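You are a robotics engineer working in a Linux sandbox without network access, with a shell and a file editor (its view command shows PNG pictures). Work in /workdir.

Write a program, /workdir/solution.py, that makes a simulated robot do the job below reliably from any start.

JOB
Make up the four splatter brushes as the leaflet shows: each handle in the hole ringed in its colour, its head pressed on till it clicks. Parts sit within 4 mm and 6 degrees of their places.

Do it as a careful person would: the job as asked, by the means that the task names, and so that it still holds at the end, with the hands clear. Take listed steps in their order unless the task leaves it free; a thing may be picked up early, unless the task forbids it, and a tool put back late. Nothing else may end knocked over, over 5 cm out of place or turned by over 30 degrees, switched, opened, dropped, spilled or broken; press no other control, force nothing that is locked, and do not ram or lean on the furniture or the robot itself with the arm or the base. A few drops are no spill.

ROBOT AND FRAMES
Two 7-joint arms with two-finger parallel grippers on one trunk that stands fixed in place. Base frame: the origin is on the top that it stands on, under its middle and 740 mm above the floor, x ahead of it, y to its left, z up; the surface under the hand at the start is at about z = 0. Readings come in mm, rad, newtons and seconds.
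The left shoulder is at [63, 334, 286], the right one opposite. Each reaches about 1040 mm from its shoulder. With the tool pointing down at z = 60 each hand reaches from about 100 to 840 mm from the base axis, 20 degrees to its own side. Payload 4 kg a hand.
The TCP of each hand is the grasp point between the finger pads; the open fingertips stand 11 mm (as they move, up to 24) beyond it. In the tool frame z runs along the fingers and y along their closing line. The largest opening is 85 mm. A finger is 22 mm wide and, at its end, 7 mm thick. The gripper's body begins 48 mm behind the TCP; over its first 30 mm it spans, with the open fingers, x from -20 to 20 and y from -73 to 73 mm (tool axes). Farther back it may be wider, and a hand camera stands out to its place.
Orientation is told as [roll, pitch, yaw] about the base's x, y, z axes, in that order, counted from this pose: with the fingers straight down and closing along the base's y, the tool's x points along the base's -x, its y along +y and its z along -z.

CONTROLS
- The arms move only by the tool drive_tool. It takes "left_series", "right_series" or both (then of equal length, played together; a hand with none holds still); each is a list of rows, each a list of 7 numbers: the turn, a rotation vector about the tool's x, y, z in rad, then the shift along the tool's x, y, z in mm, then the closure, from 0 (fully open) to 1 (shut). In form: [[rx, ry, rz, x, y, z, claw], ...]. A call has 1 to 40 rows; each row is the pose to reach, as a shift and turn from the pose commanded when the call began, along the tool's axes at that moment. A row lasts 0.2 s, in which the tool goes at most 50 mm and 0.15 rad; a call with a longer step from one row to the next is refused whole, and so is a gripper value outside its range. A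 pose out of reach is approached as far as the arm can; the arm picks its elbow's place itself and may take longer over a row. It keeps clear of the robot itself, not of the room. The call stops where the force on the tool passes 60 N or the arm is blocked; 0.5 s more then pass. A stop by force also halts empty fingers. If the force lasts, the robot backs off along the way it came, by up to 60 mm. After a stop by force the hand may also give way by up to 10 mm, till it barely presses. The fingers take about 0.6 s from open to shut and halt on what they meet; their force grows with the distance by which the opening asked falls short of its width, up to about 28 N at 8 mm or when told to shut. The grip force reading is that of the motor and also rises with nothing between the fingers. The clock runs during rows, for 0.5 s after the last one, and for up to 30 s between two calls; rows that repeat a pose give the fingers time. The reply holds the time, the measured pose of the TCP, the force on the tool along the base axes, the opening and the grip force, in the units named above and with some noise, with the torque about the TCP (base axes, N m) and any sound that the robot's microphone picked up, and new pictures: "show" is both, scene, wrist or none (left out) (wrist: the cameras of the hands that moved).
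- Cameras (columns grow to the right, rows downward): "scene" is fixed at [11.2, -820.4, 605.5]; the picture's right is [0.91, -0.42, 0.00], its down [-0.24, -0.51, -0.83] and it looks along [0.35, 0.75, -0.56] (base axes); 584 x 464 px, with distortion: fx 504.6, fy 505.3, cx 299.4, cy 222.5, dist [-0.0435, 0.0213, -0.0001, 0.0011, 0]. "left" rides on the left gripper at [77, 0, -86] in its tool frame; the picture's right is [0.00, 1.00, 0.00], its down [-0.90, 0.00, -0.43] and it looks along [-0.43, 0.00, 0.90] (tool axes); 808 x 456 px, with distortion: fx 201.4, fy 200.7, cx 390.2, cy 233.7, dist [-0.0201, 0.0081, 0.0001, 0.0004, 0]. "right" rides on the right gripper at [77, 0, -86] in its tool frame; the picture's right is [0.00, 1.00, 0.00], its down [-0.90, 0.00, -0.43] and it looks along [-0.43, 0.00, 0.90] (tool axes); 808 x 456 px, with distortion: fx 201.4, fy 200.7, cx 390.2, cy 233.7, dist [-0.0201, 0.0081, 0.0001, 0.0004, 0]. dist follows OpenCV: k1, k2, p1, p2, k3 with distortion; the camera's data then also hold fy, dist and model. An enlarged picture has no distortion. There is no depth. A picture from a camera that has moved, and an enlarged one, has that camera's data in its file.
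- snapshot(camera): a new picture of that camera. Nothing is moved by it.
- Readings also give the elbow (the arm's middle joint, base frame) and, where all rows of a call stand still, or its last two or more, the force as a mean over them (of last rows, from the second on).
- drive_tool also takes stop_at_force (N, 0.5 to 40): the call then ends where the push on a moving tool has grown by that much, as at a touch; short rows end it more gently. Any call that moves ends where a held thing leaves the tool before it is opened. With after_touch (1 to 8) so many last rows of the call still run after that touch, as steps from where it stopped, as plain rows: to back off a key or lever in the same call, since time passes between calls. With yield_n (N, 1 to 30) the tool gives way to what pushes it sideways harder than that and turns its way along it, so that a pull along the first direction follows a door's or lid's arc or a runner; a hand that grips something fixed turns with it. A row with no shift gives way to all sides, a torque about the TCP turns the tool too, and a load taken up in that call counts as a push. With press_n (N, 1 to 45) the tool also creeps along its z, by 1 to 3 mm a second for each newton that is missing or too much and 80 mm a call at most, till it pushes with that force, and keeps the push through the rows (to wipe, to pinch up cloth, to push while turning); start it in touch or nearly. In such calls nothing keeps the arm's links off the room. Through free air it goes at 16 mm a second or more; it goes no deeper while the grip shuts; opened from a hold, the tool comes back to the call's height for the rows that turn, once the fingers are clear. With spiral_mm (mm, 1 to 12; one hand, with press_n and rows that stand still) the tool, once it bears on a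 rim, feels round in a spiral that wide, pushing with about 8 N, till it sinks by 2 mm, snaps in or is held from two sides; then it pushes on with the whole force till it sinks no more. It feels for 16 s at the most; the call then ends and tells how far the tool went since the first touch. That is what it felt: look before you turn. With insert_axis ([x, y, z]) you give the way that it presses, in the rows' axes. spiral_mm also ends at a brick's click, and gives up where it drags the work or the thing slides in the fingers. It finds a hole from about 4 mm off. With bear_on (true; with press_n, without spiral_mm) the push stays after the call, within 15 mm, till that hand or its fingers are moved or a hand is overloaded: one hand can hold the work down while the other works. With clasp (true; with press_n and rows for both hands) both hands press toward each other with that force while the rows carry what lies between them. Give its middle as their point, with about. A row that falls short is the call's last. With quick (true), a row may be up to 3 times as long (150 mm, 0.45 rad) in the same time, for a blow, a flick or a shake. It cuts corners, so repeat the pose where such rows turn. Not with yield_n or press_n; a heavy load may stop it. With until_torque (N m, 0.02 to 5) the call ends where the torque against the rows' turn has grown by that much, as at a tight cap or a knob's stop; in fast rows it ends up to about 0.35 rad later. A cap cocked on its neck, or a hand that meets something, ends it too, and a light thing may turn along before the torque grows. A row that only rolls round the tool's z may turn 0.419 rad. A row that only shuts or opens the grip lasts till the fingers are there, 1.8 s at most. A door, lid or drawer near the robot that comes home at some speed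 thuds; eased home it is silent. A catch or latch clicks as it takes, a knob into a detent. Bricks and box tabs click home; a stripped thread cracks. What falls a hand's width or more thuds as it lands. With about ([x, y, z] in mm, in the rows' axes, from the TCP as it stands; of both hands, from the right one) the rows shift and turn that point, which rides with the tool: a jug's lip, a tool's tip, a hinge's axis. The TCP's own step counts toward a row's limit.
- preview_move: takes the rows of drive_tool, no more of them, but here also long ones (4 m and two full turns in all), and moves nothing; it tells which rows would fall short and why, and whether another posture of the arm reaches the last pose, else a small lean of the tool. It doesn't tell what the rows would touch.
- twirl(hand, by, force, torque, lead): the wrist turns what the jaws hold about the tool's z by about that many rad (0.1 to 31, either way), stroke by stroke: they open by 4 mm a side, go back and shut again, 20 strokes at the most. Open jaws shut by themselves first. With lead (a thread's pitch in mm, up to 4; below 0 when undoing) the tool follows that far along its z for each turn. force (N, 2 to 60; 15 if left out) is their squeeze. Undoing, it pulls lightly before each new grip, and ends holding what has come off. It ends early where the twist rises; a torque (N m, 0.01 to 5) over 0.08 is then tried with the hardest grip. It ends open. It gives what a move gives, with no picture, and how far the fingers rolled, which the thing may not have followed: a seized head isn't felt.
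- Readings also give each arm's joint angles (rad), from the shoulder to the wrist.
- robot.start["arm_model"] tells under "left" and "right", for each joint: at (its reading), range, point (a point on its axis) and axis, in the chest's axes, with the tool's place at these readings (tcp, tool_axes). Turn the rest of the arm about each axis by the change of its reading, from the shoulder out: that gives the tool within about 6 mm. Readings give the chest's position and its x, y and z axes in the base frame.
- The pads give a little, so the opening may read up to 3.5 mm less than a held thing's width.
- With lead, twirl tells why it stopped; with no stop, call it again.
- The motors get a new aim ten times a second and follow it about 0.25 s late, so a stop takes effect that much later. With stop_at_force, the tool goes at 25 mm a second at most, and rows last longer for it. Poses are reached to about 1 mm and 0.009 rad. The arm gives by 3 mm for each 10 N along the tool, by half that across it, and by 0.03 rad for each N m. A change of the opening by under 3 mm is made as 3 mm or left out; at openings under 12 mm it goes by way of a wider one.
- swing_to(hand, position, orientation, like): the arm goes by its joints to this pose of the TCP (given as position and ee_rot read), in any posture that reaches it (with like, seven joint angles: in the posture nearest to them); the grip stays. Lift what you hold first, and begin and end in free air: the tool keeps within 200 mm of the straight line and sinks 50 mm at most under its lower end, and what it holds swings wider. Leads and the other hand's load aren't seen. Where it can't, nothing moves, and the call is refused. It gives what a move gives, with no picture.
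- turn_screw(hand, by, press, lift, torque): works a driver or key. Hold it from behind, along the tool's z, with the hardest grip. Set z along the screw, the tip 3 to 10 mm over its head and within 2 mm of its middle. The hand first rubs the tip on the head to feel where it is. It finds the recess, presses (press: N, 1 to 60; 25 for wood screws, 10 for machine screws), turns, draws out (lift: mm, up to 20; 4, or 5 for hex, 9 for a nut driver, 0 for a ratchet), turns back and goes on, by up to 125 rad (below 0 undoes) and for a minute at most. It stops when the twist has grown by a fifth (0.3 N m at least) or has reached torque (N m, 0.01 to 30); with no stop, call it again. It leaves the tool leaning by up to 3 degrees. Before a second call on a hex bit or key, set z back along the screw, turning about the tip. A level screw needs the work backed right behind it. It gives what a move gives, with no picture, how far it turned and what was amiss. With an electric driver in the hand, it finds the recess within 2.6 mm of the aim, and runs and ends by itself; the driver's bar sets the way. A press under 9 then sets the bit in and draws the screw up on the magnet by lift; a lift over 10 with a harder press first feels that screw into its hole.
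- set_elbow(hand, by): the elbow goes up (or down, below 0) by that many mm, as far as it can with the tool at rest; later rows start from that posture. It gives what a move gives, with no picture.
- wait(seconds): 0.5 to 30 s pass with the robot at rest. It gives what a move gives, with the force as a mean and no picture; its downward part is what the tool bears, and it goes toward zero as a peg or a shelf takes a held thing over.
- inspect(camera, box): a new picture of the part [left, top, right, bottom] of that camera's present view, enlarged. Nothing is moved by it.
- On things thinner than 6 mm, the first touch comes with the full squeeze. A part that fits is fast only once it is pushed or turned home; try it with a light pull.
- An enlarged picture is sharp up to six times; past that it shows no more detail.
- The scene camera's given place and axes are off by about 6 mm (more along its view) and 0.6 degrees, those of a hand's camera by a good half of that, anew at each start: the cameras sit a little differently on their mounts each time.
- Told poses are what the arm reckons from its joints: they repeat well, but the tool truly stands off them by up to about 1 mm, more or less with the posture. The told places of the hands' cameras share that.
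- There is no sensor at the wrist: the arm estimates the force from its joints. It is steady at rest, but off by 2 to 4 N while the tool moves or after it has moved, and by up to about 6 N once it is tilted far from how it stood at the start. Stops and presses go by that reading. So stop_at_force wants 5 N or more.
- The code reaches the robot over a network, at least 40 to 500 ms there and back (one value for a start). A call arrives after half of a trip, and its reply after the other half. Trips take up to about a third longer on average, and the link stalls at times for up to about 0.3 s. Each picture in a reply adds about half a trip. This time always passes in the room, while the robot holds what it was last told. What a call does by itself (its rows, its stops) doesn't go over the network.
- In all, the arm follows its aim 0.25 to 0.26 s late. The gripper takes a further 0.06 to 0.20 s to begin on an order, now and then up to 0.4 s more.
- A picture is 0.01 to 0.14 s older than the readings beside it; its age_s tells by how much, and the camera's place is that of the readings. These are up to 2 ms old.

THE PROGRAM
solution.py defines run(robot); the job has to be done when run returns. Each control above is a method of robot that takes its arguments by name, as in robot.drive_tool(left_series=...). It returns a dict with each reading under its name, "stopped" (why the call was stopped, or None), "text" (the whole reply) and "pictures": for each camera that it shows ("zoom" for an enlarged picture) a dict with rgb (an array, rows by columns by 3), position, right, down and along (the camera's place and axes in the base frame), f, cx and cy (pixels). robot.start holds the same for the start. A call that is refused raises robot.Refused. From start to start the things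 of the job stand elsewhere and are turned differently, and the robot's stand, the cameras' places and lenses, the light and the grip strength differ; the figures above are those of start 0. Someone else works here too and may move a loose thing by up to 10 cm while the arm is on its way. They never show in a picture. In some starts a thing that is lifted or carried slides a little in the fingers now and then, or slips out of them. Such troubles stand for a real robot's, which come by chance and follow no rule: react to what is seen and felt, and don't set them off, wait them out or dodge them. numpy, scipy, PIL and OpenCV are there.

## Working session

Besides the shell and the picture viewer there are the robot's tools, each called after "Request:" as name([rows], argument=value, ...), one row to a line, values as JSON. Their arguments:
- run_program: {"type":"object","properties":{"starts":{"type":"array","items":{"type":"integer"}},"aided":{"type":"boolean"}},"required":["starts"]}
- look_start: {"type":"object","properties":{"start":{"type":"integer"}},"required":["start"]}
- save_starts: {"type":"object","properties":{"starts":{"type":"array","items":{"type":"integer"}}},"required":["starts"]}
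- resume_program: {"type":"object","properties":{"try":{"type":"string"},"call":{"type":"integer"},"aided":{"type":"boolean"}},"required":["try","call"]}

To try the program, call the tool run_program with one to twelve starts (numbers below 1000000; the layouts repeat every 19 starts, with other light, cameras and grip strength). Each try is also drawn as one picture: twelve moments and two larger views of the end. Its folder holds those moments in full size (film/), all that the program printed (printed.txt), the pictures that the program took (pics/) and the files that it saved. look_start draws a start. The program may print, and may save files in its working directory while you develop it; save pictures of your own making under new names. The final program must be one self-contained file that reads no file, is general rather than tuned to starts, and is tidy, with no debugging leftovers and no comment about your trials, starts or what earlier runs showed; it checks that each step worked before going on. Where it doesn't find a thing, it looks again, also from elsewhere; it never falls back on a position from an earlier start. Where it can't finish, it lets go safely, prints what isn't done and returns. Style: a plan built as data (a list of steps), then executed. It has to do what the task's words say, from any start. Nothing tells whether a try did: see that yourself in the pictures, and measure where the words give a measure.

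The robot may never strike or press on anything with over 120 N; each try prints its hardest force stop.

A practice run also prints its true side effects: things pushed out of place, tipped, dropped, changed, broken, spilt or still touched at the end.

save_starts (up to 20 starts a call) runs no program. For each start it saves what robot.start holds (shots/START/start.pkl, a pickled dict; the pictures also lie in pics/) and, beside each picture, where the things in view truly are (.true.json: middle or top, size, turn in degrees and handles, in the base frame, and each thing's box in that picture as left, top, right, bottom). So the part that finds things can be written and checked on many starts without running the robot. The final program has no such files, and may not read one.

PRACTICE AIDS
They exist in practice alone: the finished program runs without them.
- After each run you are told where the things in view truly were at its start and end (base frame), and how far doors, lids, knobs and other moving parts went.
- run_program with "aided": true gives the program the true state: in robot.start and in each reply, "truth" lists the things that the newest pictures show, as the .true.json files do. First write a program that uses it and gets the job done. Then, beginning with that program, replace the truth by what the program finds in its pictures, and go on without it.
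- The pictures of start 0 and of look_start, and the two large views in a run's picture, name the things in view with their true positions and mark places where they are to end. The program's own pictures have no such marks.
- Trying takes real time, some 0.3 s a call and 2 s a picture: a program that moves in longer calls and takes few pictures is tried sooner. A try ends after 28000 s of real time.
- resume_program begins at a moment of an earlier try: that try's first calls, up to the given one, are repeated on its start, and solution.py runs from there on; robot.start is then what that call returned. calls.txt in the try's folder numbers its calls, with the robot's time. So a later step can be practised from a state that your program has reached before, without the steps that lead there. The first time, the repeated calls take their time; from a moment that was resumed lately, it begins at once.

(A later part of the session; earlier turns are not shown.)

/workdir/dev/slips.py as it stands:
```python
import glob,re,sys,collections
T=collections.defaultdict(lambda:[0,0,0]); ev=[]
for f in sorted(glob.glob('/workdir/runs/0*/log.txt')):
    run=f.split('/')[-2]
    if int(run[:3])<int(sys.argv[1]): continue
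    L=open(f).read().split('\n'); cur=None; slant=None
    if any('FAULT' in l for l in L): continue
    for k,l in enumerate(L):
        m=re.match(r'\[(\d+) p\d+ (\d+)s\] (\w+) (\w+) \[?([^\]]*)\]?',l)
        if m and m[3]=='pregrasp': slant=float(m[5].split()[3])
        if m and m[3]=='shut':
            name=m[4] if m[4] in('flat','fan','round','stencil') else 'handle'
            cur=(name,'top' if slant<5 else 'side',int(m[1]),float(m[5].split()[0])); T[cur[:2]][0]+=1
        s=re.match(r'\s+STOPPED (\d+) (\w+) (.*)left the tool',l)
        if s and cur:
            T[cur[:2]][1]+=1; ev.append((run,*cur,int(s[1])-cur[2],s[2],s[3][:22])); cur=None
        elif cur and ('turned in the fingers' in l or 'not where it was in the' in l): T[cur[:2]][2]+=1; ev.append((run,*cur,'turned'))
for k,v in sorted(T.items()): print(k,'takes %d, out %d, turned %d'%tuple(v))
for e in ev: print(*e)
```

```bash
cd /workdir && cat src/i_work.py src/j_plan.py
```

```text
# ---------------------------------------------------------------- handling the parts

STAND_OFF, LIFT, RELEASE = 45.0, 60.0, 14.0
FULL_PRESS, SIDE_PRESS = 30.0, 6.0
FAIR_COST, LAST_RESORT = 4.5, 6.5


def ways_to_put(held, opening, targets):
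    """Ways that bring a part, held so, straight down to each of some (cost, pose)."""
    tools = [(cost, target @ held.inverse()) for cost, target in targets]
    return [Way((tool.shifted((LIFT + 30) * UP), tool.shifted(45 * UP), tool,
                 tool.shifted(25 * UP - STAND_OFF * tool.axis)), cost, opening) for cost, tool in tools]


def way_to_take(tool, cost, opening):
    near = tool.shifted(-STAND_OFF * tool.axis)
    return Way((near.shifted(40 * UP), near, tool, tool.shifted(LIFT * UP)), cost, opening)


def seat(cell, name):
    """Where a part belongs: a handle in its hole, a head on its handle's shoulder."""
    return cell.places["stand"] @ level(RINGS[BRUSHES.get(name, name)], 0, HOLE_FLOOR + SHOULDER * (name in HEADS), 0)


def headings(place, count):
    return [place @ level(0, 0, 0, yaw) for yaw in np.arange(count) * 2 * np.pi / count]


def fitted_poses(cell, name):
    """(cost, pose) for each way that a part may be turned on its seat."""
    return [(0, pose) for pose in headings(seat(cell, name), 2 if SHAPES[name].bladed else 8 if name in HEADS else 16)]


def next_grip(name, pose):
    return RAISING_GRIP if name in HEADS and not is_upright(pose) else FITTING_GRIPS[name]


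def best_take(cell, arm, name, pose, grips, limit=np.inf, onward=True):
    """The cost and the particulars of the cheapest way to take a part.

    Its fitting grip counts only if the part can be brought onward to its seat in it.
    Earlier grips and this arm are preferred; the choice grows freer with each failed try.
    """
    def later(way):
        if grip is not FITTING_GRIPS[name] or not onward:
            return 0.0
        puts = ways_to_put(way.there.inverse() @ pose, grip.widths[1] + RELEASE, fitted_poses(cell, name))
        return 0.0 if any(choose(taker, [put], blocks, 2.0)[1] for put in puts) else np.inf

    things, best = cell.things([name]), (limit, None)
    for rank, grip in enumerate(grips):
        if LAST_RESORT * rank > best[0]:
            break
        holds = list(free_holds(grip, SHAPES[name], pose, things))
        for taker, extra in ((arm, LAST_RESORT * rank), (cell.other(arm), LAST_RESORT * rank + 2.5)):
            blocks = things + cell.other(taker).parked
            ways = [way_to_take(tool, cost + extra + arm.rng.uniform(0, 3 * cell.misses[name]), opening)
                    for cost, opening, tool in holds]
            cost, way, posture = choose(taker, ways, blocks, 2.0, best[0], later)
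            if way is not None:
                best = (cost, (taker, grip, way, posture))
    return best


def take(cell, name, arm, grip, way, posture):
    """Come down on a part, aim once more by a close picture and shut the fingers on it."""
    part, last = SHAPES[name], cell.places[name]
    cell.misses[name] += 1
    cell.travel(cell.use(arm), posture)
    arm.opening = way.opening
    arm.glide(way.poses[1])
    middle = last.along(part.length / 2)
    pose, fit = fit_outline(part, last, [arm.look(middle, 1.5 * part.length)],
                            freedoms(np.diag([1.0, 1.0, 0.3]), [0.02 * UP]), middle, (3.5,))
    note("pregrasp", name, (fit, arm.side, way.cost, np.degrees(angle_between(-way.there.axis, last.axis)), *last.into(pose.p)), pose)  #dbg
    if fit < FAINT_FIT:
        raise Trouble(f"the {label(name)} is no longer where it was")
    arm.glide(pose @ last.inverse() @ way.there)
    arm.grip(0)
    note("shut", name, (arm.width, *arm.read("ft_force")), pose)  #dbg
    del cell.places[name]
    if not grip.widths[0] < arm.width < grip.widths[1]:
        arm.grip(way.opening)
        raise Trouble(f"the fingers did not shut on the {label(name)}")
    arm.load, arm.hold, arm.held = name, grip, grip.settled(arm.pose.inverse() @ pose)
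    arm.deliveries, arm.clicked, cell.misses[name] = 0, False, 0
    if grip in FREEING_GRIPS:
        cell.awkward.append(middle)
    return arm


def check_hold(arm):
    if arm.width < 1.8:
        name, arm.load = arm.load, None
        raise Trouble(f"the {label(name)} slipped out of the fingers")


def pinch_point(held):
    return held.along(held.into([0, 0, PAD_TIP - 10])[2])


def slipped(held, swivel, slide=0.0):
    """A pose in the hand once it has turned between the pads and slid along its axis."""
    pivot, spin = pinch_point(held), turn([0, swivel, 0])
    return Pose(pivot - spin @ pivot + slide * held.axis, spin) @ held


def gauge(arm):
    """Measure anew how the load sits in the fingers; returns the view, or None if the load is not made out in it."""
    def fit_after(swivel=0.0, slide=0.0):
        guess = tool @ slipped(before, swivel, slide)
        pose, fit = fit_outline(part, guess, [view], basis, tool.out(pinch_point(before)), (4, 2))
        # Seen end on, a part has so few edges that it fits too easily.
        sidelong = np.sin(angle_between(pose.axis, pose.along(20) - view.camera.p))
        return pose, fit * min(0.6 + 1.4 * sidelong, 1)

    check_hold(arm)
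    part, tool, before = SHAPES[arm.load], arm.pose, arm.held
    view = arm.look(tool.out(before.along(0.2 * part.length)), 1.7 * part.length)
    (x, y, z), along = tool.R.T, tool.R @ before.axis
    across, swing = (2.5, 0.04) if part is HANDLE else (0.6, 0.05)
    basis = freedoms([4.0 * along, 0.3 * y, across * cross(along, y)], [0.01 * x, swing * y, 0.01 * z])
    pose, fit = fit_after()
    pose, fit = best_of([(pose, fit + 0.03), *map(fit_after, (0.15, -0.15, 0.35, -0.35)),
                         *(fit_after(slide=slide) for slide in (-24, -16, -8, 6, 16))])
    if fit < LEAST_FIT:
        pose, fit = best_of(fit_after(swivel, slide) for swivel in np.arange(-1.5, 1.6, 0.15) for slide in (0, -12))
    held = tool.inverse() @ pose
    note("gauge", arm.load, (fit, *(held.p - arm.held.p), np.degrees(turn_between(arm.held.R, held.R))[1]), pose)  #dbg
    if fit < LEAST_FIT:
        return None
    arm.held = held
    if angle_between(held.axis, before.axis) > 0.25:
        raise Trouble(f"the {label(arm.load)} has turned in the fingers")
    return view


def carry(cell, arm, targets, **options):
    """Carry the load to above the best of some (cost, pose), and return that pose."""
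    check_hold(arm)
    way = cell.go(arm, ways_to_put(arm.held, arm.width + RELEASE, targets), margin=2.0, **options)
    check_hold(arm)
    return way.there @ arm.held


def least_turned(target, arm, bladed=False):
    """The pose that lays the load's axis, and maybe its blade, along a target's with the least turn."""
    x = (arm.pose @ arm.held).R[:, 0]
    return Pose(target.p, axes_from(target.axis, target.R[:, 0] * np.sign(x @ target.R[:, 0]) if bladed else x))


def draw_back(arm):
    """Take the empty hand away along its fingers, and open it wide."""
    arm.glide(arm.pose.shifted(-STAND_OFF * arm.pose.axis))
    arm.glide(arm.pose.shifted(25 * UP))
    arm.grip(FULL_OPENING)


def let_go(cell, arm):
    """Stop pushing, open the fingers, note where the load was left and draw back."""
    check_hold(arm)
    arm.slide(arm.pose)
    cell.places[arm.load], arm.load = arm.pose @ arm.held, None
    arm.grip(arm.width + RELEASE)
    draw_back(arm)


def free_spots(cell, arm, room):
    """(cost, place) of the handiest places on the bare mat that have this much room round them."""
    spots, bare = cell.bare
    gap = np.minimum(bare, clearance(cell.things()[1:], spots[:, None] + 10 * UP))
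    own, other = (np.linalg.norm((spots - either.chain.points[1])[:, :2], axis=1) for either in (arm, cell.other(arm)))
    y = spots[:, 1]
    edge = np.min([y - y.min(), y.max() - y, WALL.at(cell.places["leaflet"]).distance(spots) - 20], axis=0)
    cost = (np.linalg.norm(spots - arm.pose.p, axis=1) / 200 + np.abs(own - 450) / 150
            + np.maximum(room + 30 - gap, 0) / 15 + np.maximum(300 - other, 0) / 20 + np.maximum(170 - edge, 0) / 40
            + sum(4.0 * (np.linalg.norm(spots - place, axis=1) < 60) for place in cell.awkward))
    chosen = []
    for k in np.argsort(cost):
        if gap[k] > room and spots[k, 0] > 240 and all(np.linalg.norm(spots[k] - spot) > 70 for _, spot in chosen):
            chosen.append((cost[k], spots[k]))
    return chosen[:5]


def places_to_stand(cell, arm):
    return [(cost, pose) for cost, spot in free_spots(cell, arm, 55) for pose in headings(level(*spot, 0), 8)]


def places_to_lay(cell, arm):
    """Poses for the load to lie on the mat with the hand above it, its upper end more or less towards the shoulder."""
    part, targets = SHAPES[arm.load], []
    rolled = Pose(np.zeros(3), axes_from(UP, arm.held.R.T @ [0.01, 0, -1])).inverse()
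    for cost, spot in free_spots(cell, arm, part.length / 2 + 25):
        inward = np.arctan2(*(arm.chain.points[1] - spot)[1::-1])
        for swerve in (0.3, -0.3, 0.9, -0.9, 1.5, -1.5, 2.3, -2.3):
            axis = heading(inward + swerve)
            foot = spot + part.radii(2.0)[0] * UP - part.length / 2 * axis
            targets.append((cost + 0.3 * abs(swerve), Pose(foot, axes_from(axis - part.dip * UP, UP)) @ rolled))
    return targets


def put_aside(cell, arm):
    """Stand the head in the hand on the mat if its hold allows that, else lay the load there."""
    def later(way):
        pose = way.there @ arm.held
        cost, choice = best_take(cell, arm, arm.load, pose, [next_grip(arm.load, pose)], LAST_RESORT)
        return max(cost - FAIR_COST, 0) if choice else LAST_RESORT

    standing = places_to_stand(cell, arm) if arm.load in HEADS and arm.hold not in FREEING_GRIPS else []
    target = carry(cell, arm, standing + [(cost + 20, pose) for cost, pose in places_to_lay(cell, arm)], later=later)
    arm.glide((target @ arm.held.inverse()).shifted(50 * UP))
    gauge(arm)
    tool = least_turned(target, arm) @ arm.held.inverse()
    if not arm.slide(tool.shifted(16 * UP), step=5.0, stop_at_force=12):
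        arm.slide(tool.shifted(-8 * UP), step=1.5, stop_at_force=6)
    note("down", arm.load, (arm.pose.p[2] - tool.p[2], *arm.read("ft_force")), arm.pose @ arm.held)  #dbg
    let_go(cell, arm)


def hover(arm, height, aim):
    """Hold the load a little above the pose that aim finds in a picture, till a new picture asks for no change."""
    for _ in range(4):
        view = gauge(arm)
        if view is None:
            raise Trouble(f"the {label(arm.load)} is not where it was in the fingers")
        tool = aim(view) @ arm.held.inverse()
        goal, here = tool.shifted(height * UP), arm.pose
        if np.linalg.norm(goal.p - here.p) < 3 and np.linalg.norm(turn_between(here.R, goal.R)) < 0.04:
            break
        arm.glide(goal)
    return tool


def sits(pose, place):
    """Whether a part stands at a place."""
    off = place.into(pose.p)
    return np.linalg.norm(off[:2]) < 7 and abs(off[2]) < 3.2 and angle_between(pose.axis, UP) < 0.08


def insert_handle(cell, arm, colour):
    """Bring the handle in the hand down into its hole."""
    def aim(view):
        stand, fit = fit_level(FIXTURES["stand"], cell.places["stand"], [view], 1.5, (5, 2))
        note("ring", "stand", (fit, *cell.places["stand"].into(stand.p)), stand)  #dbg
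        if fit < LEAST_FIT:
            raise Trouble("the stand is no longer where it was")
        hole = stand @ level(RINGS[colour], 0, HOLE_FLOOR, 0)
        if np.linalg.norm(hole.p - seat(cell, colour).p) > 4:
            cell.place_stand(stand)
        return least_turned(hole, arm)

    target = carry(cell, arm, fitted_poses(cell, colour))
    arm.glide((target @ arm.held.inverse()).shifted(68 * UP))
    # A swivel towards the camera hardly shows in a picture, so the later tries allow for one each way.
    for swivel in (0.0, 0.08, -0.11):
        goal = hover(arm, 58, aim) @ arm.held
        arm.held = slipped(arm.held, swivel)
        tool = goal @ arm.held.inverse()
        arm.glide(tool.shifted(40 * UP))
        arm.slide(tool.shifted(-3 * UP), step=3.0, stop_at_force=14)
        note("insert", colour, (arm.pose.p[2] - tool.p[2], *arm.read("ft_force")), arm.pose @ arm.held)  #dbg
        if arm.pose.p[2] < tool.p[2] + 12:
            return let_go(cell, arm)
        arm.slide(tool.shifted(58 * UP))
    raise Trouble(f"the {colour} handle does not go into its hole")


def mount_head(cell, arm, name, colour):
    """Bring the head in the hand down over the handle's spigot, and press it home."""
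    def aim(view):
        last = cell.places[colour]
        basis = freedoms(np.diag([1.5, 1.5, 0.2]), 0.008 * np.eye(3)[:2])
        pose, fit = fit_outline(HANDLE, last, [view], basis, last.along(15), (5, 2))
        note("spigot", colour, (fit, *(pose.along(107) - last.along(107))), pose)  #dbg
        if fit < FAINT_FIT:
            cell.fitted.discard(colour)
            raise Trouble(f"the {colour} handle is no longer where it was")
        cell.places[colour] = pose
        return Pose(pose.along(SHOULDER), target.R)

    target = carry(cell, arm, fitted_poses(cell, name))
    arm.glide((target @ arm.held.inverse()).shifted(48 * UP))
    tool = hover(arm, 32, aim)
    arm.slide(tool.shifted(-1 * UP), step=1.5, stop_at_force=7)
    note("mount", name, (arm.pose.p[2] - tool.p[2], *arm.read("ft_force")), arm.pose @ arm.held)  #dbg
    press_home(cell, arm, tool)


def press_home(cell, arm, tool):
    """Push the head in the hand down a little at a time till it clicks, with the tool near this pose, and let go.

    A head that is on its spigot without a click is let go of too, as lifting it would draw the handle out.
    """
    rest, home = arm.read("ft_force"), tool @ arm.held
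    for _ in range(24):
        push = arm.read("ft_force") - rest
        overdone = np.linalg.norm(push[:2]) > SIDE_PRESS or arm.pose.p[2] < tool.p[2] - 8
        if arm.clicked or push[2] > FULL_PRESS or overdone:
            break
        arm.slide(arm.aim.shifted(-2.4 * UP), step=0.8)
        check_hold(arm)
    note("press", arm.load, (arm.clicked, _, arm.width, *push), arm.pose @ arm.held)  #dbg
    if not arm.clicked:
        gauge(arm)
        if push[2] < 5 or (arm.pose @ arm.held).p[2] > home.p[2] + 9:
            raise Trouble(f"the {label(arm.load)} did not go onto its spigot")
    if arm.clicked or push[2] > FULL_PRESS:
        cell.fitted.add(arm.load)
    let_go(cell, arm)


def reseat_head(cell, arm, name, place):
    """Set a head that is on its spigot straight and press it home, without lifting it."""
    home = name in cell.fitted and sits(cell.places[name], place)
    _, choice = best_take(cell, arm, name, cell.places[name], [FITTING_GRIPS[name]], onward=False)
    if choice is None:
        raise Trouble(f"the {name} head cannot be gripped on its handle")
    arm = take(cell, name, *choice)
    arm.clicked |= home
    tool = least_turned(place, arm, HEADS[name].bladed) @ arm.held.inverse()
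    arm.slide(tool.shifted(((arm.pose @ arm.held).p - place.p) * UP), step=2.0, stop_at_force=12)
    press_home(cell, arm, tool)


def pick_up(cell, arm, name):
    """Lift a part in the most useful hold that its place allows, or else a neighbour that hems it in."""
    def distance(other):
        return np.linalg.norm(cell.places[other].along(30) - cell.places[name].along(30))

    loose = set(cell.places) - set(FIXTURES) - set(cell.in_stand())
    for part in sorted(filter(lambda other: distance(other) < 110, loose | {name}), key=distance):
        pose = cell.places[part]
        _, choice = best_take(cell, arm, part, pose, [next_grip(part, pose), *FREEING_GRIPS])
        if choice is not None:
            arm = take(cell, part, *choice)
            cell.fitted.discard(part)
            arm.glide(arm.pose.shifted(LIFT * UP))
            return check_hold(arm)
    raise DeadEnd(f"the {label(name)} cannot be gripped where it is")


def ready_to_deliver(arm, name):
    """Whether the hand has this part in the hold for fitting it, and has not yet failed twice with that hold."""
    arm.deliveries += 1
    return arm.load == name and arm.hold is FITTING_GRIPS[name] and arm.deliveries <= 2


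# ---------------------------------------------------------------- the job
# Each move brings its step nearer to its goal, and returns True only once the goal is seen to hold.

def raise_hands(cell):
    """Take both hands up and in, clear of whatever is on the table."""
    for arm in cell.arms.values():
        x, y, z = arm.pose.p
        arm.slide(Pose(np.array([min(x, 430), y, max(z, 380)]), arm.pose.R), step=40)
    return all(arm.pose.p[2] > 330 for arm in cell.arms.values())


def set_handle(cell, colour):
    """Fetch a handle, put it in its hole, or see that it stands there."""
    if ready_to_deliver(cell.working, colour):
        insert_handle(cell, cell.working, colour)
    elif cell.working.load:
        put_aside(cell, cell.working)
    elif sits(locate(cell, cell.arms["left"], colour, seat(cell, colour)), seat(cell, colour)):
        cell.fitted.add(colour)
    else:
        pick_up(cell, cell.arms["left"], colour)
    return colour in cell.fitted


def fit_head(cell, name):
    """Fetch a head, stand it on the mat for a better hold, press it on, or see that it is home and square."""
    colour = BRUSHES[name]
    if colour not in cell.fitted:
        set_handle(cell, colour)
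    elif ready_to_deliver(cell.working, name):
        mount_head(cell, cell.working, name, colour)
    elif cell.working.load:
        put_aside(cell, cell.working)
    else:
        pose = locate(cell, cell.arms["right"], name, seat(cell, name))
        place = seat(cell, name)
        twist = np.arcsin(abs(pose.R[:, 0] @ place.R[:, 1])) * HEADS[name].bladed
        if name in cell.fitted and sits(pose, place) and twist < 0.17:
            return True
        if is_upright(pose) and np.linalg.norm(pose.p - place.p) < 18:
            reseat_head(cell, cell.arms["right"], name, place)
        else:
            pick_up(cell, cell.arms["right"], name)
    return False


@dataclass(frozen=True)
class Step:
    """A goal in words, and the move that works towards it."""
    goal: str
    move: object
    details: tuple = ()


PLAN = [
    Step("raise the hands", raise_hands),
    Step("calibrate the right camera", calibrate, ("right",)),
    Step("calibrate the left camera", calibrate, ("left",)),
    Step("stand the red handle in its hole", set_handle, ("red",)),
    Step("stand the blue handle in its hole", set_handle, ("blue",)),
    Step("stand the black handle in its hole", set_handle, ("black",)),
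    Step("stand the yellow handle in its hole", set_handle, ("yellow",)),
    Step("press the flat head onto the red handle", fit_head, ("flat",)),
    Step("press the stencil head onto the blue handle", fit_head, ("stencil",)),
    Step("press the fan head onto the black handle", fit_head, ("fan",)),
    Step("press the round head onto the yellow handle", fit_head, ("round",)),
    Step("check the flat brush once more", fit_head, ("flat",)),
    Step("check the stencil brush once more", fit_head, ("stencil",)),
    Step("check the fan brush once more", fit_head, ("fan",)),
]
MOVES_PER_STEP, DEAD_ENDS_PER_STEP = 40, 5


def get_clear(arm):
    """Take a hand, with or without its load, away from whatever it is near, as far as the arm can."""
    if arm.load and arm.width < 1.8:
        arm.load = None
    with contextlib.suppress(OutOfReach):
        if arm.load:
            arm.glide(arm.pose.shifted(np.clip(260 - arm.pose.p[2], 0, LIFT + 30) * UP))
        elif arm.pose.p[2] < 230:
            draw_back(arm)
    if not arm.load:
        arm.grip(FULL_OPENING)


def carry_out(cell, step):
    """Repeat a step's move till its goal holds; after any trouble, get clear and look over the table first."""
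    dead_ends = 0
    for _ in range(MOVES_PER_STEP):
        try:
            if cell.upset:
                get_clear(cell.working)
                if cell.working.load:
                    survey(cell, cell.working)
                cell.upset = cell.surveyed = False
            if step.move(cell, *step.details):
                return True
        except cell.mishaps as trouble:
            print(f"Trouble while trying to {step.goal}: {trouble}")
            cell.troubles, cell.upset = cell.troubles + 1, True
            dead_ends += isinstance(trouble, DeadEnd)
            if dead_ends == DEAD_ENDS_PER_STEP:
                break
            if cell.troubles > 12: return False  #dbg
    return False


def finish(cell):
    """Put down whatever is still held, and take the hands away."""
    arm = cell.working
    with contextlib.suppress(*cell.mishaps):
        if cell.upset:
            get_clear(arm)
        if arm.load:
            put_aside(cell, arm)
    with contextlib.suppress(*cell.mishaps):
        if arm.load:
            arm.slide(arm.pose.shifted(-arm.pose.p[2] * UP), step=5.0, stop_at_force=10)
            let_go(cell, arm)
    with contextlib.suppress(*cell.mishaps):
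        cell.park(arm)


def run(robot):
    robot = spy(robot)  #dbg
    cell = Cell(robot)
    undone = list(itertools.dropwhile(lambda step: carry_out(cell, step), PLAN))
    finish(cell)
    for step in undone:
        print(f"Not done: {step.goal}")
    if not undone:
        print("All four brushes are made up.")
```

```bash
cd /workdir && sed -n 88,112p runs/064_start346/log.txt | cut -c1-220; echo; grep -n "REFUSED" runs/064_start*/log.txt | cut -c1-200; python dev/slips.py 60 2>&1 | tail -30
```

```text
[393 p103 1109s] gauge fan [ 0.37  0.33 -0.79 -0.19  0.34] at [409.8  52.4 190.9] tilt 0.8 yaw -141.1 err [-0.2  0.4 -0.1] true tilt 2 yaw -141.0
[393 p103 1109s] spigot black [ 0.32 -0.39  0.24  0.03] at [410.3  52.6  73.9] tilt 0.7 yaw -28.5 err [-0.7  0.6 -0.1] true tilt 0 yaw -127.0
   slide 394 [  0.89   0.38 -15.78] left [0.79 0.58 0.72] [-0.2  -0.24 -0.19] [ 1.   1.3 -0.1]
[396 p104 1112s] gauge fan [ 0.43  0.02 -0.11 -0.21 -0.17] at [411.3  53.  175.8] tilt 0.3 yaw -141.1 err [ 0.3 -0.  -0.2] true tilt 1 yaw -141.0
[396 p104 1112s] spigot black [0.27 0.35 0.12 0.03] at [410.6  52.6  73.9] tilt 0.7 yaw -28.5 err [-0.4  0.6 -0.1] true tilt 0 yaw -127.0
[397 p104 1118s] mount fan [ 5.15  2.8  -0.2   1.8 ] at [412.   53.2 148.3] tilt 0.3 yaw -141.1 err [0.  0.2 0.3] true tilt 1 yaw -141.0
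   slide 398 [-0.97 -0.91 -2.41] left [-0.47 -1.31 -2.31] [ 0.25  0.1  -0.19] [ 2.4 -0.3  5.1]
   slide 399 [-0.47 -1.31 -4.71] left [-1.17 -1.41 -4.61] [ 0.21  0.14 -0.19] [2.1 0.4 8.1]
   slide 400 [-1.17 -1.41 -7.01] left [-1.47 -1.41 -6.71] [-0.02  0.25 -0.25] [ 1.8  1.2 11.5]
   slide 401 [-1.47 -1.41 -9.11] left [-1.47 -1.91 -8.11] [-0.06  0.29 -0.25] [ 1.5  1.  13.9]
   slide 402 [ -1.47  -1.91 -10.51] left [-1.97 -1.41 -6.61] [-0.02  0.25 -0.25] [ 0.   0.6 12.1]
[402 p104 1125s] press fan [ 1.   5.   4.1 -2.8  0.8 10.3] at [413.1  53.9 142.9] tilt 0.2 yaw -141.1 err [ 0.1  0.9 -0.1] true tilt 1 yaw -141.0
[413 p107 1155s] upright fan 0.28 at [410.   51.6 143. ] tilt 1.0 yaw -130.4 err [-0.   0.6  0. ] true tilt 1 yaw -141.0
[416 p108 1165s] pregrasp fan [ 0.38 -1.    0.    0.   -0.16 -0.01  0.04] at [410.1  51.7 143.1] tilt 1.0 yaw -130.4 err [0.1 0.7 0.1] true tilt 1 yaw -141.0
[418 p108 1170s] shut fan [4.1 0.7 0.4 0. ] at [410.1  51.7 143.1] tilt 1.0 yaw -130.4 err [ 0.1 -0.3  0.1] true tilt 1 yaw -131.0
[419 p108 1171s] press fan [1.  0.  4.1 0.  0.  0. ] at [409.8  52.6 143.2] tilt 0.2 yaw -141.6 err [-0.2 -0.4  0.2] true tilt 0 yaw -141.0
[430 p111 1201s] upright fan 0.26 at [409.8  51.8 142.5] tilt 0.4 yaw -139.2 err [-0.2  0.8 -0.5] true tilt 0 yaw -142.0
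[437 p114 1220s] spot round [0.41] at [ 383.4 -204.    15.4] tilt 99.6 yaw -157.6 err [0.4 0.  0.4] true tilt 99 yaw 113.0
[441 p115 1234s] pregrasp round [ 0.31 -1.    0.6  65.   -0.06  0.11  0.5 ] at [ 383.1 -203.5   15.4] tilt 99.6 yaw -157.4 err [0.1 0.5 0.4] true tilt 99 yaw 113.0
[443 p115 1239s] shut round [16.6  3.1  2.1  0.8] at [ 383.1 -203.5   15.4] tilt 99.6 yaw -157.4 err [-0.9  0.5 -0.6] true tilt 94 yaw 160.0
[448 p116 1256s] gauge round [ 0.22  0.37 -0.02  2.    6.58] at [ 447.9 -420.6   78.6] tilt 6.7 yaw -0.2 err [-0.1  0.4  1.6] true tilt 7 yaw 87.0
[450 p116 1262s] down round [ 1.6  1.9  1.8 -1.7] at [ 447.4 -421.4   31.1] tilt 0.0 yaw -0.1 err [0.4 0.6 1.1] true tilt 2 yaw 87.0
[463 p119 1290s] upright round 0.28 at [ 448.5 -421.9   30.2] tilt 0.0 yaw -0.1 err [0.5 0.1 0.2] true tilt 0 yaw 87.0
[467 p120 1308s] pregrasp round [ 0.35 -1.    0.    0.   -0.04 -0.11  0.05] at [ 448.5 -422.    30.2] tilt 0.0 yaw -0.1 err [0.5 0.  0.2] true tilt 0 yaw 87.0
[469 p120 1313s] shut round [10.   1.   2.   0.2] at [ 448.5 -422.    30.2] tilt 0.0 yaw -0.1 err [0.5 0.  0.2] true tilt 0 yaw 88.0

runs/064_start348/log.txt:109:REFUSED swing_to it found no way there; nothing moved {'hand': array('right', dtype='<U5'), 'position': array([ 336.64, -406.89,  113.53]), 'orientation': array([-0.  ,  
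('fan', 'side') takes 43, out 5, turned 0
('fan', 'top') takes 33, out 7, turned 0
('flat', 'side') takes 31, out 0, turned 0
('flat', 'top') takes 24, out 0, turned 0
('handle', 'side') takes 98, out 0, turned 0
('round', 'side') takes 35, out 1, turned 1
('round', 'top') takes 24, out 0, turned 0
('stencil', 'side') takes 38, out 5, turned 0
('stencil', 'top') takes 24, out 0, turned 0
060_start334 round side 480 17.1 turned
060_start336 fan side 394 17.2 7 drive_tool stopped in row 1 (righ
060_start336 fan top 457 4.0 1 drive_tool stopped in row 7 (righ
060_start336 fan top 545 4.0 3 swing_to stopped (right hand): 
060_start337 fan side 384 17.2 1 drive_tool stopped in row 8 (righ
060_start340 fan side 361 16.8 1 drive_tool stopped in row 4 (righ
060_start341 fan side 352 18.4 2 swing_to stopped (right hand): 
060_start341 fan side 385 17.2 4 drive_tool stopped in row 5 (righ
060_start341 round side 642 17.2 1 drive_tool stopped in row 6 (righ
063_start336 fan top 80 4.0 1 drive_tool stopped in row 8 (righ
063_start336 fan top 262 4.0 1 drive_tool stopped in row 8 (righ
064_start344 stencil side 320 17.2 8 drive_tool stopped in row 7 (righ
064_start344 fan top 457 3.6 1 drive_tool stopped in row 5 (righ
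064_start347 stencil side 288 17.7 3 swing_to stopped (right hand): 
064_start347 fan top 407 3.9 3 swing_to stopped (right hand): 
064_start347 fan top 493 3.9 5 swing_to stopped (right hand): 
064_start351 stencil side 316 17.3 1 drive_tool stopped in row 8 (righ
064_start351 stencil side 373 16.6 6 drive_tool stopped in row 5 (righ
064_start351 stencil side 443 16.6 5 drive_tool stopped in row 5 (left
```

```bash
cd /workdir && sed -n 1,480p /tmp/tidy.py
```

```text
"""Make up the four splatter brushes.

Each handle goes butt first into the hole ringed in its colour; then the flat,
stencil, fan and round heads are pressed onto them in the leaflet's order.
Lengths are in mm, angles in rad, places in the base frame unless said otherwise.
"""
import contextlib
import copy
import itertools
import re
from collections import Counter
from dataclasses import dataclass, replace

import cv2
import numpy as np
from scipy import ndimage
from scipy.optimize import least_squares
from scipy.sparse.csgraph import dijkstra
from scipy.spatial.transform import Rotation

UP = np.array([0.0, 0.0, 1.0])
TOOL_DOWN = np.diag([-1.0, 1.0, -1.0])


class Trouble(Exception):
    """A step did not go as planned."""


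class OutOfReach(Trouble):
    """The arm has no posture for what it was to do."""


class DeadEnd(Trouble):
    """A part cannot be found or gripped, though every way was tried."""


# ---------------------------------------------------------------- geometry

def unit(v):
    v = np.asarray(v, float)
    return v / np.maximum(np.linalg.norm(v, axis=-1, keepdims=True), 1e-9)


def turn(vector):
    return Rotation.from_rotvec(vector).as_matrix()


def turn_between(a, b):
    """Rotation vector, in the base frame, that takes the axes a to the axes b."""
    return Rotation.from_matrix(b @ np.swapaxes(a, -1, -2)).as_rotvec()


def axes_from(z, x):
    z = unit(z)
    x = unit(x - z * np.dot(x, z))
    return np.column_stack([x, np.cross(z, x), z])


def heading(angle):
    return np.array([np.cos(angle), np.sin(angle), 0.0])


def cross(a, b):
    return a[..., [1, 2, 0]] * b[..., [2, 0, 1]] - a[..., [2, 0, 1]] * b[..., [1, 2, 0]]


def angle_between(a, b):
    return float(np.arccos(np.clip(np.dot(unit(a), unit(b)), -1, 1)))


@dataclass(frozen=True)
class Pose:
    p: np.ndarray
    R: np.ndarray

    def __matmul__(self, other):
        return Pose(self.p + self.R @ other.p, self.R @ other.R)

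    def inverse(self):
        return Pose(-self.R.T @ self.p, self.R.T)

    def out(self, points):
        return np.asarray(points, float) @ self.R.T + self.p

    def into(self, points):
        return (np.asarray(points, float) - self.p) @ self.R

    def shifted(self, by):
        return Pose(self.p + by, self.R)

    def along(self, length):
        return self.p + length * self.axis

    @property
    def axis(self):
        return self.R[:, 2]


def level(x, y, z, yaw):
    return Pose(np.array([x, y, z], float), turn(yaw * UP))


def is_upright(pose):
    return pose.axis[2] > 0.9


def yaw_of(pose):
    return float(np.arctan2(pose.R[1, 0], pose.R[0, 0]))


@dataclass(frozen=True)
class Block:
    """An obstacle: a box about a pose, padded all round."""
    pose: Pose
    half: tuple
    padding: float = 0.0

    def at(self, frame):
        return replace(self, pose=frame @ self.pose)

    def distance(self, points):
        beyond = np.abs(self.pose.into(points)) - self.half
        outside = np.sqrt((np.maximum(beyond, 0) ** 2).sum(-1))
        return outside + np.minimum(beyond.max(-1), 0) - self.padding

    def hides(self, eye, points):
        eye, half = self.pose.into(eye), np.add(self.half, self.padding)
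        shares = (np.array([[-half], [half]]) - eye) / (self.pose.into(points) - eye + 1e-9)
        enter, leave = shares.min(0).max(-1), shares.max(0).min(-1)
        return (enter < np.minimum(leave, 1)) & (leave > 0)


def box(middle, half, padding=0.0):
    return Block(level(*middle, 0), half, padding)


def rod(a, b, radius):
    a, b = np.asarray(a, float), np.asarray(b, float)
    return Block(Pose((a + b) / 2, axes_from(b - a, np.array([0.53, 0.67, 0.51]))),
                 (0, 0, np.linalg.norm(b - a) / 2), radius)


def clearance(blocks, centres, radii=0.0):
    """Least distance between the blocks and each row of balls."""
    return np.min([(block.distance(centres) - radii).min(-1) for block in blocks], axis=0)


# ---------------------------------------------------------------- the things

def ellipse(x, y, z, a, b, spacing):
    t = np.linspace(0, 2 * np.pi, int(np.pi * (a + b) / spacing) + 1, endpoint=False)
    return (np.column_stack([x + a * np.cos(t), y + b * np.sin(t), np.full_like(t, z)]),
            np.column_stack([-a * np.sin(t), b * np.cos(t), np.zeros_like(t)]))


def joined(lines):
    points, tangents = zip(*lines)
    return np.vstack(points), unit(np.vstack(tangents))


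@dataclass(frozen=True)
class Part:
    """A head or handle: elliptic sections (z, half width in x, in y) from the socket or butt up.

    creases: the sections that show as edges; barrel: the z up to which it is round and thick;
    dip: how it slopes towards its upper end when it lies on the mat.
    """
    sections: tuple
    creases: tuple
    barrel: float
    hair_from: float = np.inf
    bladed: bool = False
    dip: float = 0.0

    @property
    def length(self):
        return self.sections[-1][0]

    def radii(self, z):
        s = np.array(self.sections)
        return [np.interp(z, s[:, 0], s[:, k], left=1e-3, right=1e-3) for k in (1, 2)]

    def balls(self, pose):
        z = np.linspace(8, self.length - 8, int(self.length / 12))
        return np.column_stack([pose.along(z[:, None]), np.maximum(self.radii(z)[0], 9.5)])

    def blocks(self, pose):
        body = box((0, 0, self.length / 2), (0, 0, self.length / 2 - 5), self.sections[1][1])
        blades = [box((0, 0, z), (a - b, 0, 3), b) for z, a, b in self.sections if a > 12]
        return [solid.at(pose) for solid in (body, *blades)]

    def outline(self, eye, spacing):
        """Points and directions of the edges that the part shows to an eye in its own frame."""
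        lines = [ellipse(0, 0, z, a, b, spacing) for z, a, b in self.creases]
        angles = np.linspace(0, 2 * np.pi, 73)
        cos, sin = np.cos(angles), np.sin(angles)
        for (z0, a0, b0), (z1, a1, b1) in zip(self.sections, self.sections[1:]):
            if z1 - z0 < 1.5:
                continue
            da, db = (a1 - a0) / (z1 - z0), (b1 - b0) / (z1 - z0)
            z = np.arange(z0 + 0.7, z1 - 0.5, spacing)[:, None]
            a, b = a0 + da * (z - z0), b0 + db * (z - z0)
            facing = (b * cos * (eye[0] - a * cos) + a * sin * (eye[1] - b * sin)
                      - (da * b * cos ** 2 + db * a * sin ** 2) * (eye[2] - z))
            i, j = np.nonzero(facing[:, :-1] * facing[:, 1:] < 0)
            t = angles[j] + angles[1] * facing[i, j] / (facing[i, j] - facing[i, j + 1])
            lines.append((np.column_stack([a[i, 0] * np.cos(t), b[i, 0] * np.sin(t), z[i, 0]]),
                          np.column_stack([da * np.cos(t), db * np.sin(t), np.ones_like(t)])))
        points, tangents = joined(lines)
        ray = points[:, None] + unit(eye - points)[:, None] * np.array([0.5, 1, 2, 3.5, 6, 10, 15, 22])[:, None]
        a, b = self.radii(ray[..., 2])
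        seen = ((ray[..., 0] / a) ** 2 + (ray[..., 1] / b) ** 2 > 0.985).all(1)
        return points[seen], tangents[seen]


@dataclass(frozen=True)
class Fixture:
    """A thing that stands level: its solids, and the circles (x, y, z, r) and slab that show as edges."""
    solids: tuple
    circles: tuple = ()
    slab: tuple = ()
    hair_from = np.inf

    def blocks(self, pose):
        return [solid.at(pose) for solid in self.solids]

    def outline(self, eye, spacing):
        lines = [ellipse(x, y, z, r, r, spacing) for x, y, z, r in self.circles]
        for out, along in itertools.permutations(np.eye(3)[:2], 2) if self.slab else ():
            run = np.arange(2 - along @ self.slab, along @ self.slab - 1, 2 * spacing)[:, None] * along
            for side in (-1, 1):
                heights = (0, self.slab[2]) if side * out @ eye > out @ self.slab + 0.15 * eye[2] else self.slab[2:]
                lines += [(run + side * out * self.slab + z * UP, 0 * run + along) for z in heights]
        return joined(lines)


FERRULE = ((0, 9.3, 9.3), (3.1, 9.3, 9.3), (4.1, 8.35, 8.35), (20.1, 8.35, 8.35))


def head_part(mouth, hair, bladed=False):
    """A head, from the section where the hair leaves the ferrule and the sections of the hair."""
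    tapered = mouth[2] < 7
    rims = ((0, 4.8, 4.8),) + (FERRULE if tapered else FERRULE[:-1])
    barrel = FERRULE[-1][0] if tapered else mouth[0]
    return Part(FERRULE + (mouth,) + hair, rims + (mouth, hair[-1]), barrel, mouth[0], bladed, 0.11 * tapered)


HEADS = {
    "flat": head_part((32.1, 9.5, 3.2), ((45, 10.5, 2.9), (55.5, 10, 0.8)), True),
    "stencil": head_part((32.1, 8.35, 8.35), ((51.5, 9.5, 9.5),)),
    "fan": head_part((32.1, 4.9, 3.0), ((50, 18.5, 1.8), (53.6, 10, 1.5), (55.2, 2, 1.2)), True),
    "round": head_part((32.1, 4.8, 4.8), ((42.5, 4.9, 4.9), (51.5, 3.3, 3.3), (59, 0.6, 0.6))),
}
BRUSHES = {"flat": "red", "stencil": "blue", "fan": "black", "round": "yellow"}
SHOULDER = 95.0
# A handle's ends are listed thrice, so that they weigh against its long sides in a fit.
HANDLE = Part(sections=((0, 5.9, 5.9), (1.2, 6.7, 6.7), (SHOULDER, 6.7, 6.7),
                        (SHOULDER + 0.01, 3.5, 3.5), (105.9, 3.5, 3.5), (106.7, 2.8, 2.8)),
              creases=((0, 5.9, 5.9), (SHOULDER, 6.7, 6.7), (106.7, 2.8, 2.8)) * 3, barrel=SHOULDER)

RINGS = {"red": -90.0, "blue": -30.0, "black": 30.0, "yellow": 90.0}
RING_TOP, RING_RADIUS, HOLE_FLOOR = 52.0, 17.5, 20.5
PEGS = tuple(itertools.product((-35, 35), (-41, 41)))
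FIXTURES = {
    "stand": Fixture((box((0, 0, 5), (120, 42, 5)), box((0, 0, 26), (117, 31, 26))),
                     circles=tuple((x, 0, RING_TOP, RING_RADIUS) for x in RINGS.values())),
    "rack": Fixture((box((0, 0, 4), (80, 110, 4)), *(box((x, 0, 17), (9, 96, 9)) for x in (-32.5, 32.5))),
                    slab=(80, 110, 8)),
    "board": Fixture((box((0, 0, 4), (75, 85, 4)), *(box((x, y, 10), (0.6, 0.6, 4.4), 2.7) for x, y in PEGS)),
                     circles=tuple((x, y, 17, 3.2) for x, y in PEGS), slab=(75, 85, 8)),
    # A leaning card on a flat base, propped in the middle and open at the sides.
    "leaflet": Fixture((Block(Pose(np.array([71.7, 0, 130]), turn([0, 0.47, 0])), (5, 212, 152)),
                        box((97, 0, 0), (97, 210, 1)), box((145, 0, 100), (50, 135, 100)))),
}
# The rim of the stand's foot, which could be taken for the black handle.
BLACK_FOOT = Fixture(tuple(box((side * x, side * y, 5), half) for side in (-1, 1)
                           for x, y, half in ((0, 36, (120, 6, 5)), (115, 0, (5, 42, 5)))))
WALL = box((435, 0, 500), (200, 900, 500))
SHAPES = {**FIXTURES, **HEADS, **dict.fromkeys(RINGS, HANDLE)}


# ---------------------------------------------------------------- pictures and outline fitting

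class View:
    """An undistorted picture with the pose of its camera (x right, y down, z along)."""

    def __init__(self, picture, camera, tool, screens):
        self.rgb = np.asarray(picture["rgb"], np.float32)
        self.f, self.centre = picture["f"], np.array([picture["cx"], picture["cy"]])
        self.camera, self.tool, self.screens = camera, tool, screens
        self._layers = None

    def project(self, points):
        c = self.camera.into(points)
        return self.f * c[..., :2] / np.maximum(c[..., 2:], 1.0) + self.centre

    def holds(self, pixels, margin=2):
        size = np.array(self.rgb.shape[1::-1])
        return ((pixels > margin) & (pixels < size - 1 - margin)).all(-1)

    def shows(self, points):
        hidden = [screen.hides(self.camera.p, points) for screen in self.screens]
        return self.holds(self.project(points), 5) & ~np.any(hidden, axis=0)

    def behind(self, blocks):
        """This view, minding that these blocks are in the way as well."""
        view = copy.copy(self)
        view.screens = self.screens + blocks
        return view

    def sample(self, image, pixels):
        return cv2.remap(image, pixels.astype(np.float32), None, cv2.INTER_LINEAR, borderMode=cv2.BORDER_REPLICATE)

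    @property
    def layers(self):
        """Log brightness, two colour ratios and the amount of fine texture."""
        if self._layers is None:
            r, g, b = np.moveaxis(np.log(self.rgb + 20), -1, 0)
            light = (r + g + b) / 3
            fine = cv2.GaussianBlur(light, (0, 0), 0.7) - cv2.GaussianBlur(light, (0, 0), 1.8)
            grain = np.log(cv2.GaussianBlur(np.abs(fine), (0, 0), 1.5) + 0.008)
            self._layers = np.dstack([light, 2.5 * (r - g), 1.5 * (b - g), 0.25 * grain])
        return self._layers


def edge_peaks(view, pixels, normals, reach, blur, smear, channels, keep=6):
    """Offsets (px) and clearness (0..1) of the best edges across each outline point."""
    steps = np.arange(-reach, reach + 1.0)
    tangents = normals[:, ::-1] * [1, -1]
    line = pixels[:, None] + normals[:, None] * steps[:, None]
    strip = np.mean([view.sample(view.layers, line + k * tangents[:, None])
                     for k in np.linspace(-smear, smear, 5)], axis=0)[..., :channels]
    slope = blur * np.linalg.norm(ndimage.gaussian_filter1d(strip, blur, axis=1, order=1, mode="nearest"), axis=2)
    clutter = ndimage.median_filter(slope, (1, int(6 * blur) * 2 + 1), mode="reflect")
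    clear = slope ** 2 / (slope ** 2 + (0.012 + 2 * clutter) ** 2)
    before, middle, after = slope[:, :-2], slope[:, 1:-1], slope[:, 2:]
    clear = clear[:, 1:-1] * ((middle > before) & (middle >= after))
    offset = steps[1:-1] + 0.5 * (after - before) / np.maximum(2 * middle - before - after, 1e-9)
    best = np.argsort(-clear, axis=1)[:, :keep]
    return np.clip(np.take_along_axis(offset, best, 1), -reach, reach), np.take_along_axis(clear, best, 1)


def edge_evidence(shape, pose, pivot, views, reach, spacing):
    """For each outline point: how it moves with the pose, and the edges near it (all in mm)."""
    rows = []
    for view in views:
        local, tangents = shape.outline(pose.into(view.camera.p), spacing)
        points = pose.out(local)
        pixels = view.project(points)
        way = view.project(points + 0.1 * tangents @ pose.R.T) - pixels
        scale = view.f / max(view.camera.into(pivot)[2], 20.0)
        good = view.shows(points) & (np.linalg.norm(way, axis=1) > 0.03 * scale)
        hair = local[:, 2] > shape.hair_from + 0.1
        hard, soft = (good & ~hair, 1.2, 3, 1.0), (good & hair, max(0.45 * scale, 1.3), 4, 0.7)
        for pick, blur, channels, weight in (hard, soft):
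            if not pick.any():
                continue
            normals = unit(way[pick])[:, ::-1] * [1, -1]
            push = np.column_stack([((view.project(points[pick] + 0.1 * e) - pixels[pick]) * normals).sum(1)
                                    for e in np.eye(3)]) / (0.1 * scale)
            offset, clear = edge_peaks(view, pixels[pick], normals, int(reach * scale + 3 * blur) + 3,
                                       blur, 0.6 * scale, channels)
            rows.append((np.hstack([push, np.cross(points[pick] - pivot, push)]), offset / scale, clear,
                         np.full(pick.sum(), weight), np.full(pick.sum(), 0.5 * blur / scale)))
    return [np.concatenate(column) for column in zip(*rows)] if rows else None


def best_step(evidence, basis, offset, reach, rng):
    """Random search, in units of the prior's spread, for the step that lays the outline on most edges."""
    motion, edges, clear, weight, width = evidence
    motion = (motion @ basis).astype(np.float32)
    grid = np.arange(-reach, reach, 0.08)
    count = np.arange(len(motion))
    mean = np.zeros(basis.shape[1])
    cover = np.linalg.inv(motion.T @ motion / len(motion) / (0.45 * reach) ** 2 + np.eye(len(mean)))
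    for blur in np.geomspace(0.2 * reach, 0.05 * reach, 6):
        spread = np.hypot(width, blur)[:, None, None]
        table = (clear[..., None] * np.exp(-0.5 * ((grid - edges[..., None]) / spread) ** 2)).max(1)
        table[:, [0, -1]] = np.minimum(table[:, [0, -1]], table.mean())
        steps = np.vstack([mean, rng.multivariate_normal(mean, cover, 300)])
        cell = np.clip((steps.astype(np.float32) @ motion.T + reach) / 0.08 + 0.5, 0, len(grid) - 1).astype(int)
        gain = table[count, cell] @ weight / weight.sum() - 0.003 * ((steps + offset) ** 2).sum(1)
        elite = steps[np.argsort(-gain)[:20]]
        mean, cover = elite.mean(0), 0.75 * np.cov(elite.T).reshape(cover.shape) + 0.15 * cover
    return mean


def polish_step(evidence, basis, offset):
    """Weighted least squares on the nearest edges; returns the step and the share of the outline found."""
    motion, edges, clear, weight, width = evidence
    motion = motion @ basis
    step = np.zeros(basis.shape[1])
    for blur in (0.25, 0.2, 0.15, 0.12, 0.1, 0.1):
        spread = np.hypot(width, blur)
        near = clear * np.exp(-0.5 * ((edges - (motion @ step)[:, None]) / spread[:, None]) ** 2)
        target = np.take_along_axis(edges, near.argmax(1)[:, None], 1)[:, 0]
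        trust = 0.1 * weight * near.max(1) / spread ** 2
        step = np.linalg.solve(motion.T @ (motion * trust[:, None]) + np.eye(len(step)),
                               motion.T @ (trust * target) - offset)
    return step, float(near.max(1) @ weight / weight.sum())


def fit_outline(shape, pose, views, basis, pivot, reaches=(4.0, 2.0), spacing=1.2):
    """Move a pose within basis (columns: likely shifts and turns about pivot) till its outline fits."""
    rng = np.random.default_rng(0)
    anchor = pose.into(pivot)
    offset, score = np.zeros(basis.shape[1]), 0.0
    for reach in (*reaches, 0, 0):
        pivot = pose.out(anchor)
        evidence = edge_evidence(shape, pose, pivot, views, reach or 0.8, spacing * (1.6 if reach else 1))
        if evidence is None or len(evidence[0]) < 12:
            return pose, 0.0
        if reach:
            step = best_step(evidence, basis, offset, reach, rng)
        else:
            step, score = polish_step(evidence, basis, offset)
        offset = offset + step
        move = basis @ step
        spin = turn(move[3:])
        pose = Pose(pivot + move[:3] + spin @ (pose.p - pivot), spin @ pose.R)
    return pose, score


def best_of(fits):
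    return max(fits, key=lambda fit: fit[1])


def freedoms(shifts=(), turns=()):
    zero = np.zeros(3)
    return np.column_stack([np.r_[s, zero] for s in shifts] + [np.r_[zero, t] for t in turns])


def fit_level(shape, pose, views, spread, reaches, rise=0.3, spacing=1.5):
    """Fit a thing that stands level: it may shift, turn about the vertical and be a little higher or lower."""
    basis = freedoms(np.diag([spread, spread, rise]), [spread / 100 * UP])
    return fit_outline(shape, pose, views, basis, pose.p, reaches, spacing)


def ring_sightings(view, stand):
    """Where one view has the middle of each ring that it shows well, in the camera's frame."""
    stand, _ = best_of(fit_level(FIXTURES["stand"], stand.shifted(shift), [view], 5.0, (10, 5), rise=3.0)
                       for shift in itertools.product(*2 * [(-16, -8, 0, 8, 16)], [0]))
    for x in RINGS.values():
        ring, middle = Fixture((), ((x, 0, RING_TOP, RING_RADIUS),)), np.array([x, 0, RING_TOP])
        if view.shows(stand.out(ring.outline(None, 3.0)[0])).mean() > 0.9:
            pose, score = fit_outline(ring, stand, [view], freedoms(2 * np.eye(3)[:2]), stand.out(middle), (2.5,))
            if score > 0.35:
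                yield view.tool, middle, view.camera.into(pose.out(middle))


def true_mount(views, mount, stand):
    """How the camera truly sits on the hand, from views of the stand's rings."""
    sightings = [sighting for view in views for sighting in ring_sightings(view, stand)]

    def unpack(v):
        return mount @ Pose(3 * v[:3], turn(0.006 * v[3:6])), stand @ level(*(v[6:] * [30, 30, 0.3, 0.3]))

    def misses(v):
        camera, place = unpack(v)
        rays = [((tool @ camera).into(place.out(middle)), seen) for tool, middle, seen in sightings]
        return np.r_[np.ravel([(ray - seen * ray[2] / seen[2])[:2] for ray, seen in rays]) / 0.3, v]

    if len(sightings) < 2 * len(views):
        raise Trouble("the stand's rings are not in view")
    best = least_squares(misses, np.zeros(10), loss="soft_l1", f_scale=3.0)
    if np.percentile(np.abs(best.fun[:-10]), 85) > 4:
        raise Trouble("the views of the stand do not agree")
    return unpack(best.x)


# ---------------------------------------------------------------- finding things by their colours

def ramp(value, low, high):
    return np.clip((value - low) / (high - low), 0, 1)


def tints(rgb):
    """Log brightness, and red and blue against green."""
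    r, g, b = np.moveaxis(np.log(rgb + 8), -1, 0)
    return np.stack([(r + g + b) / 3, r - g, b - g], -1)
```

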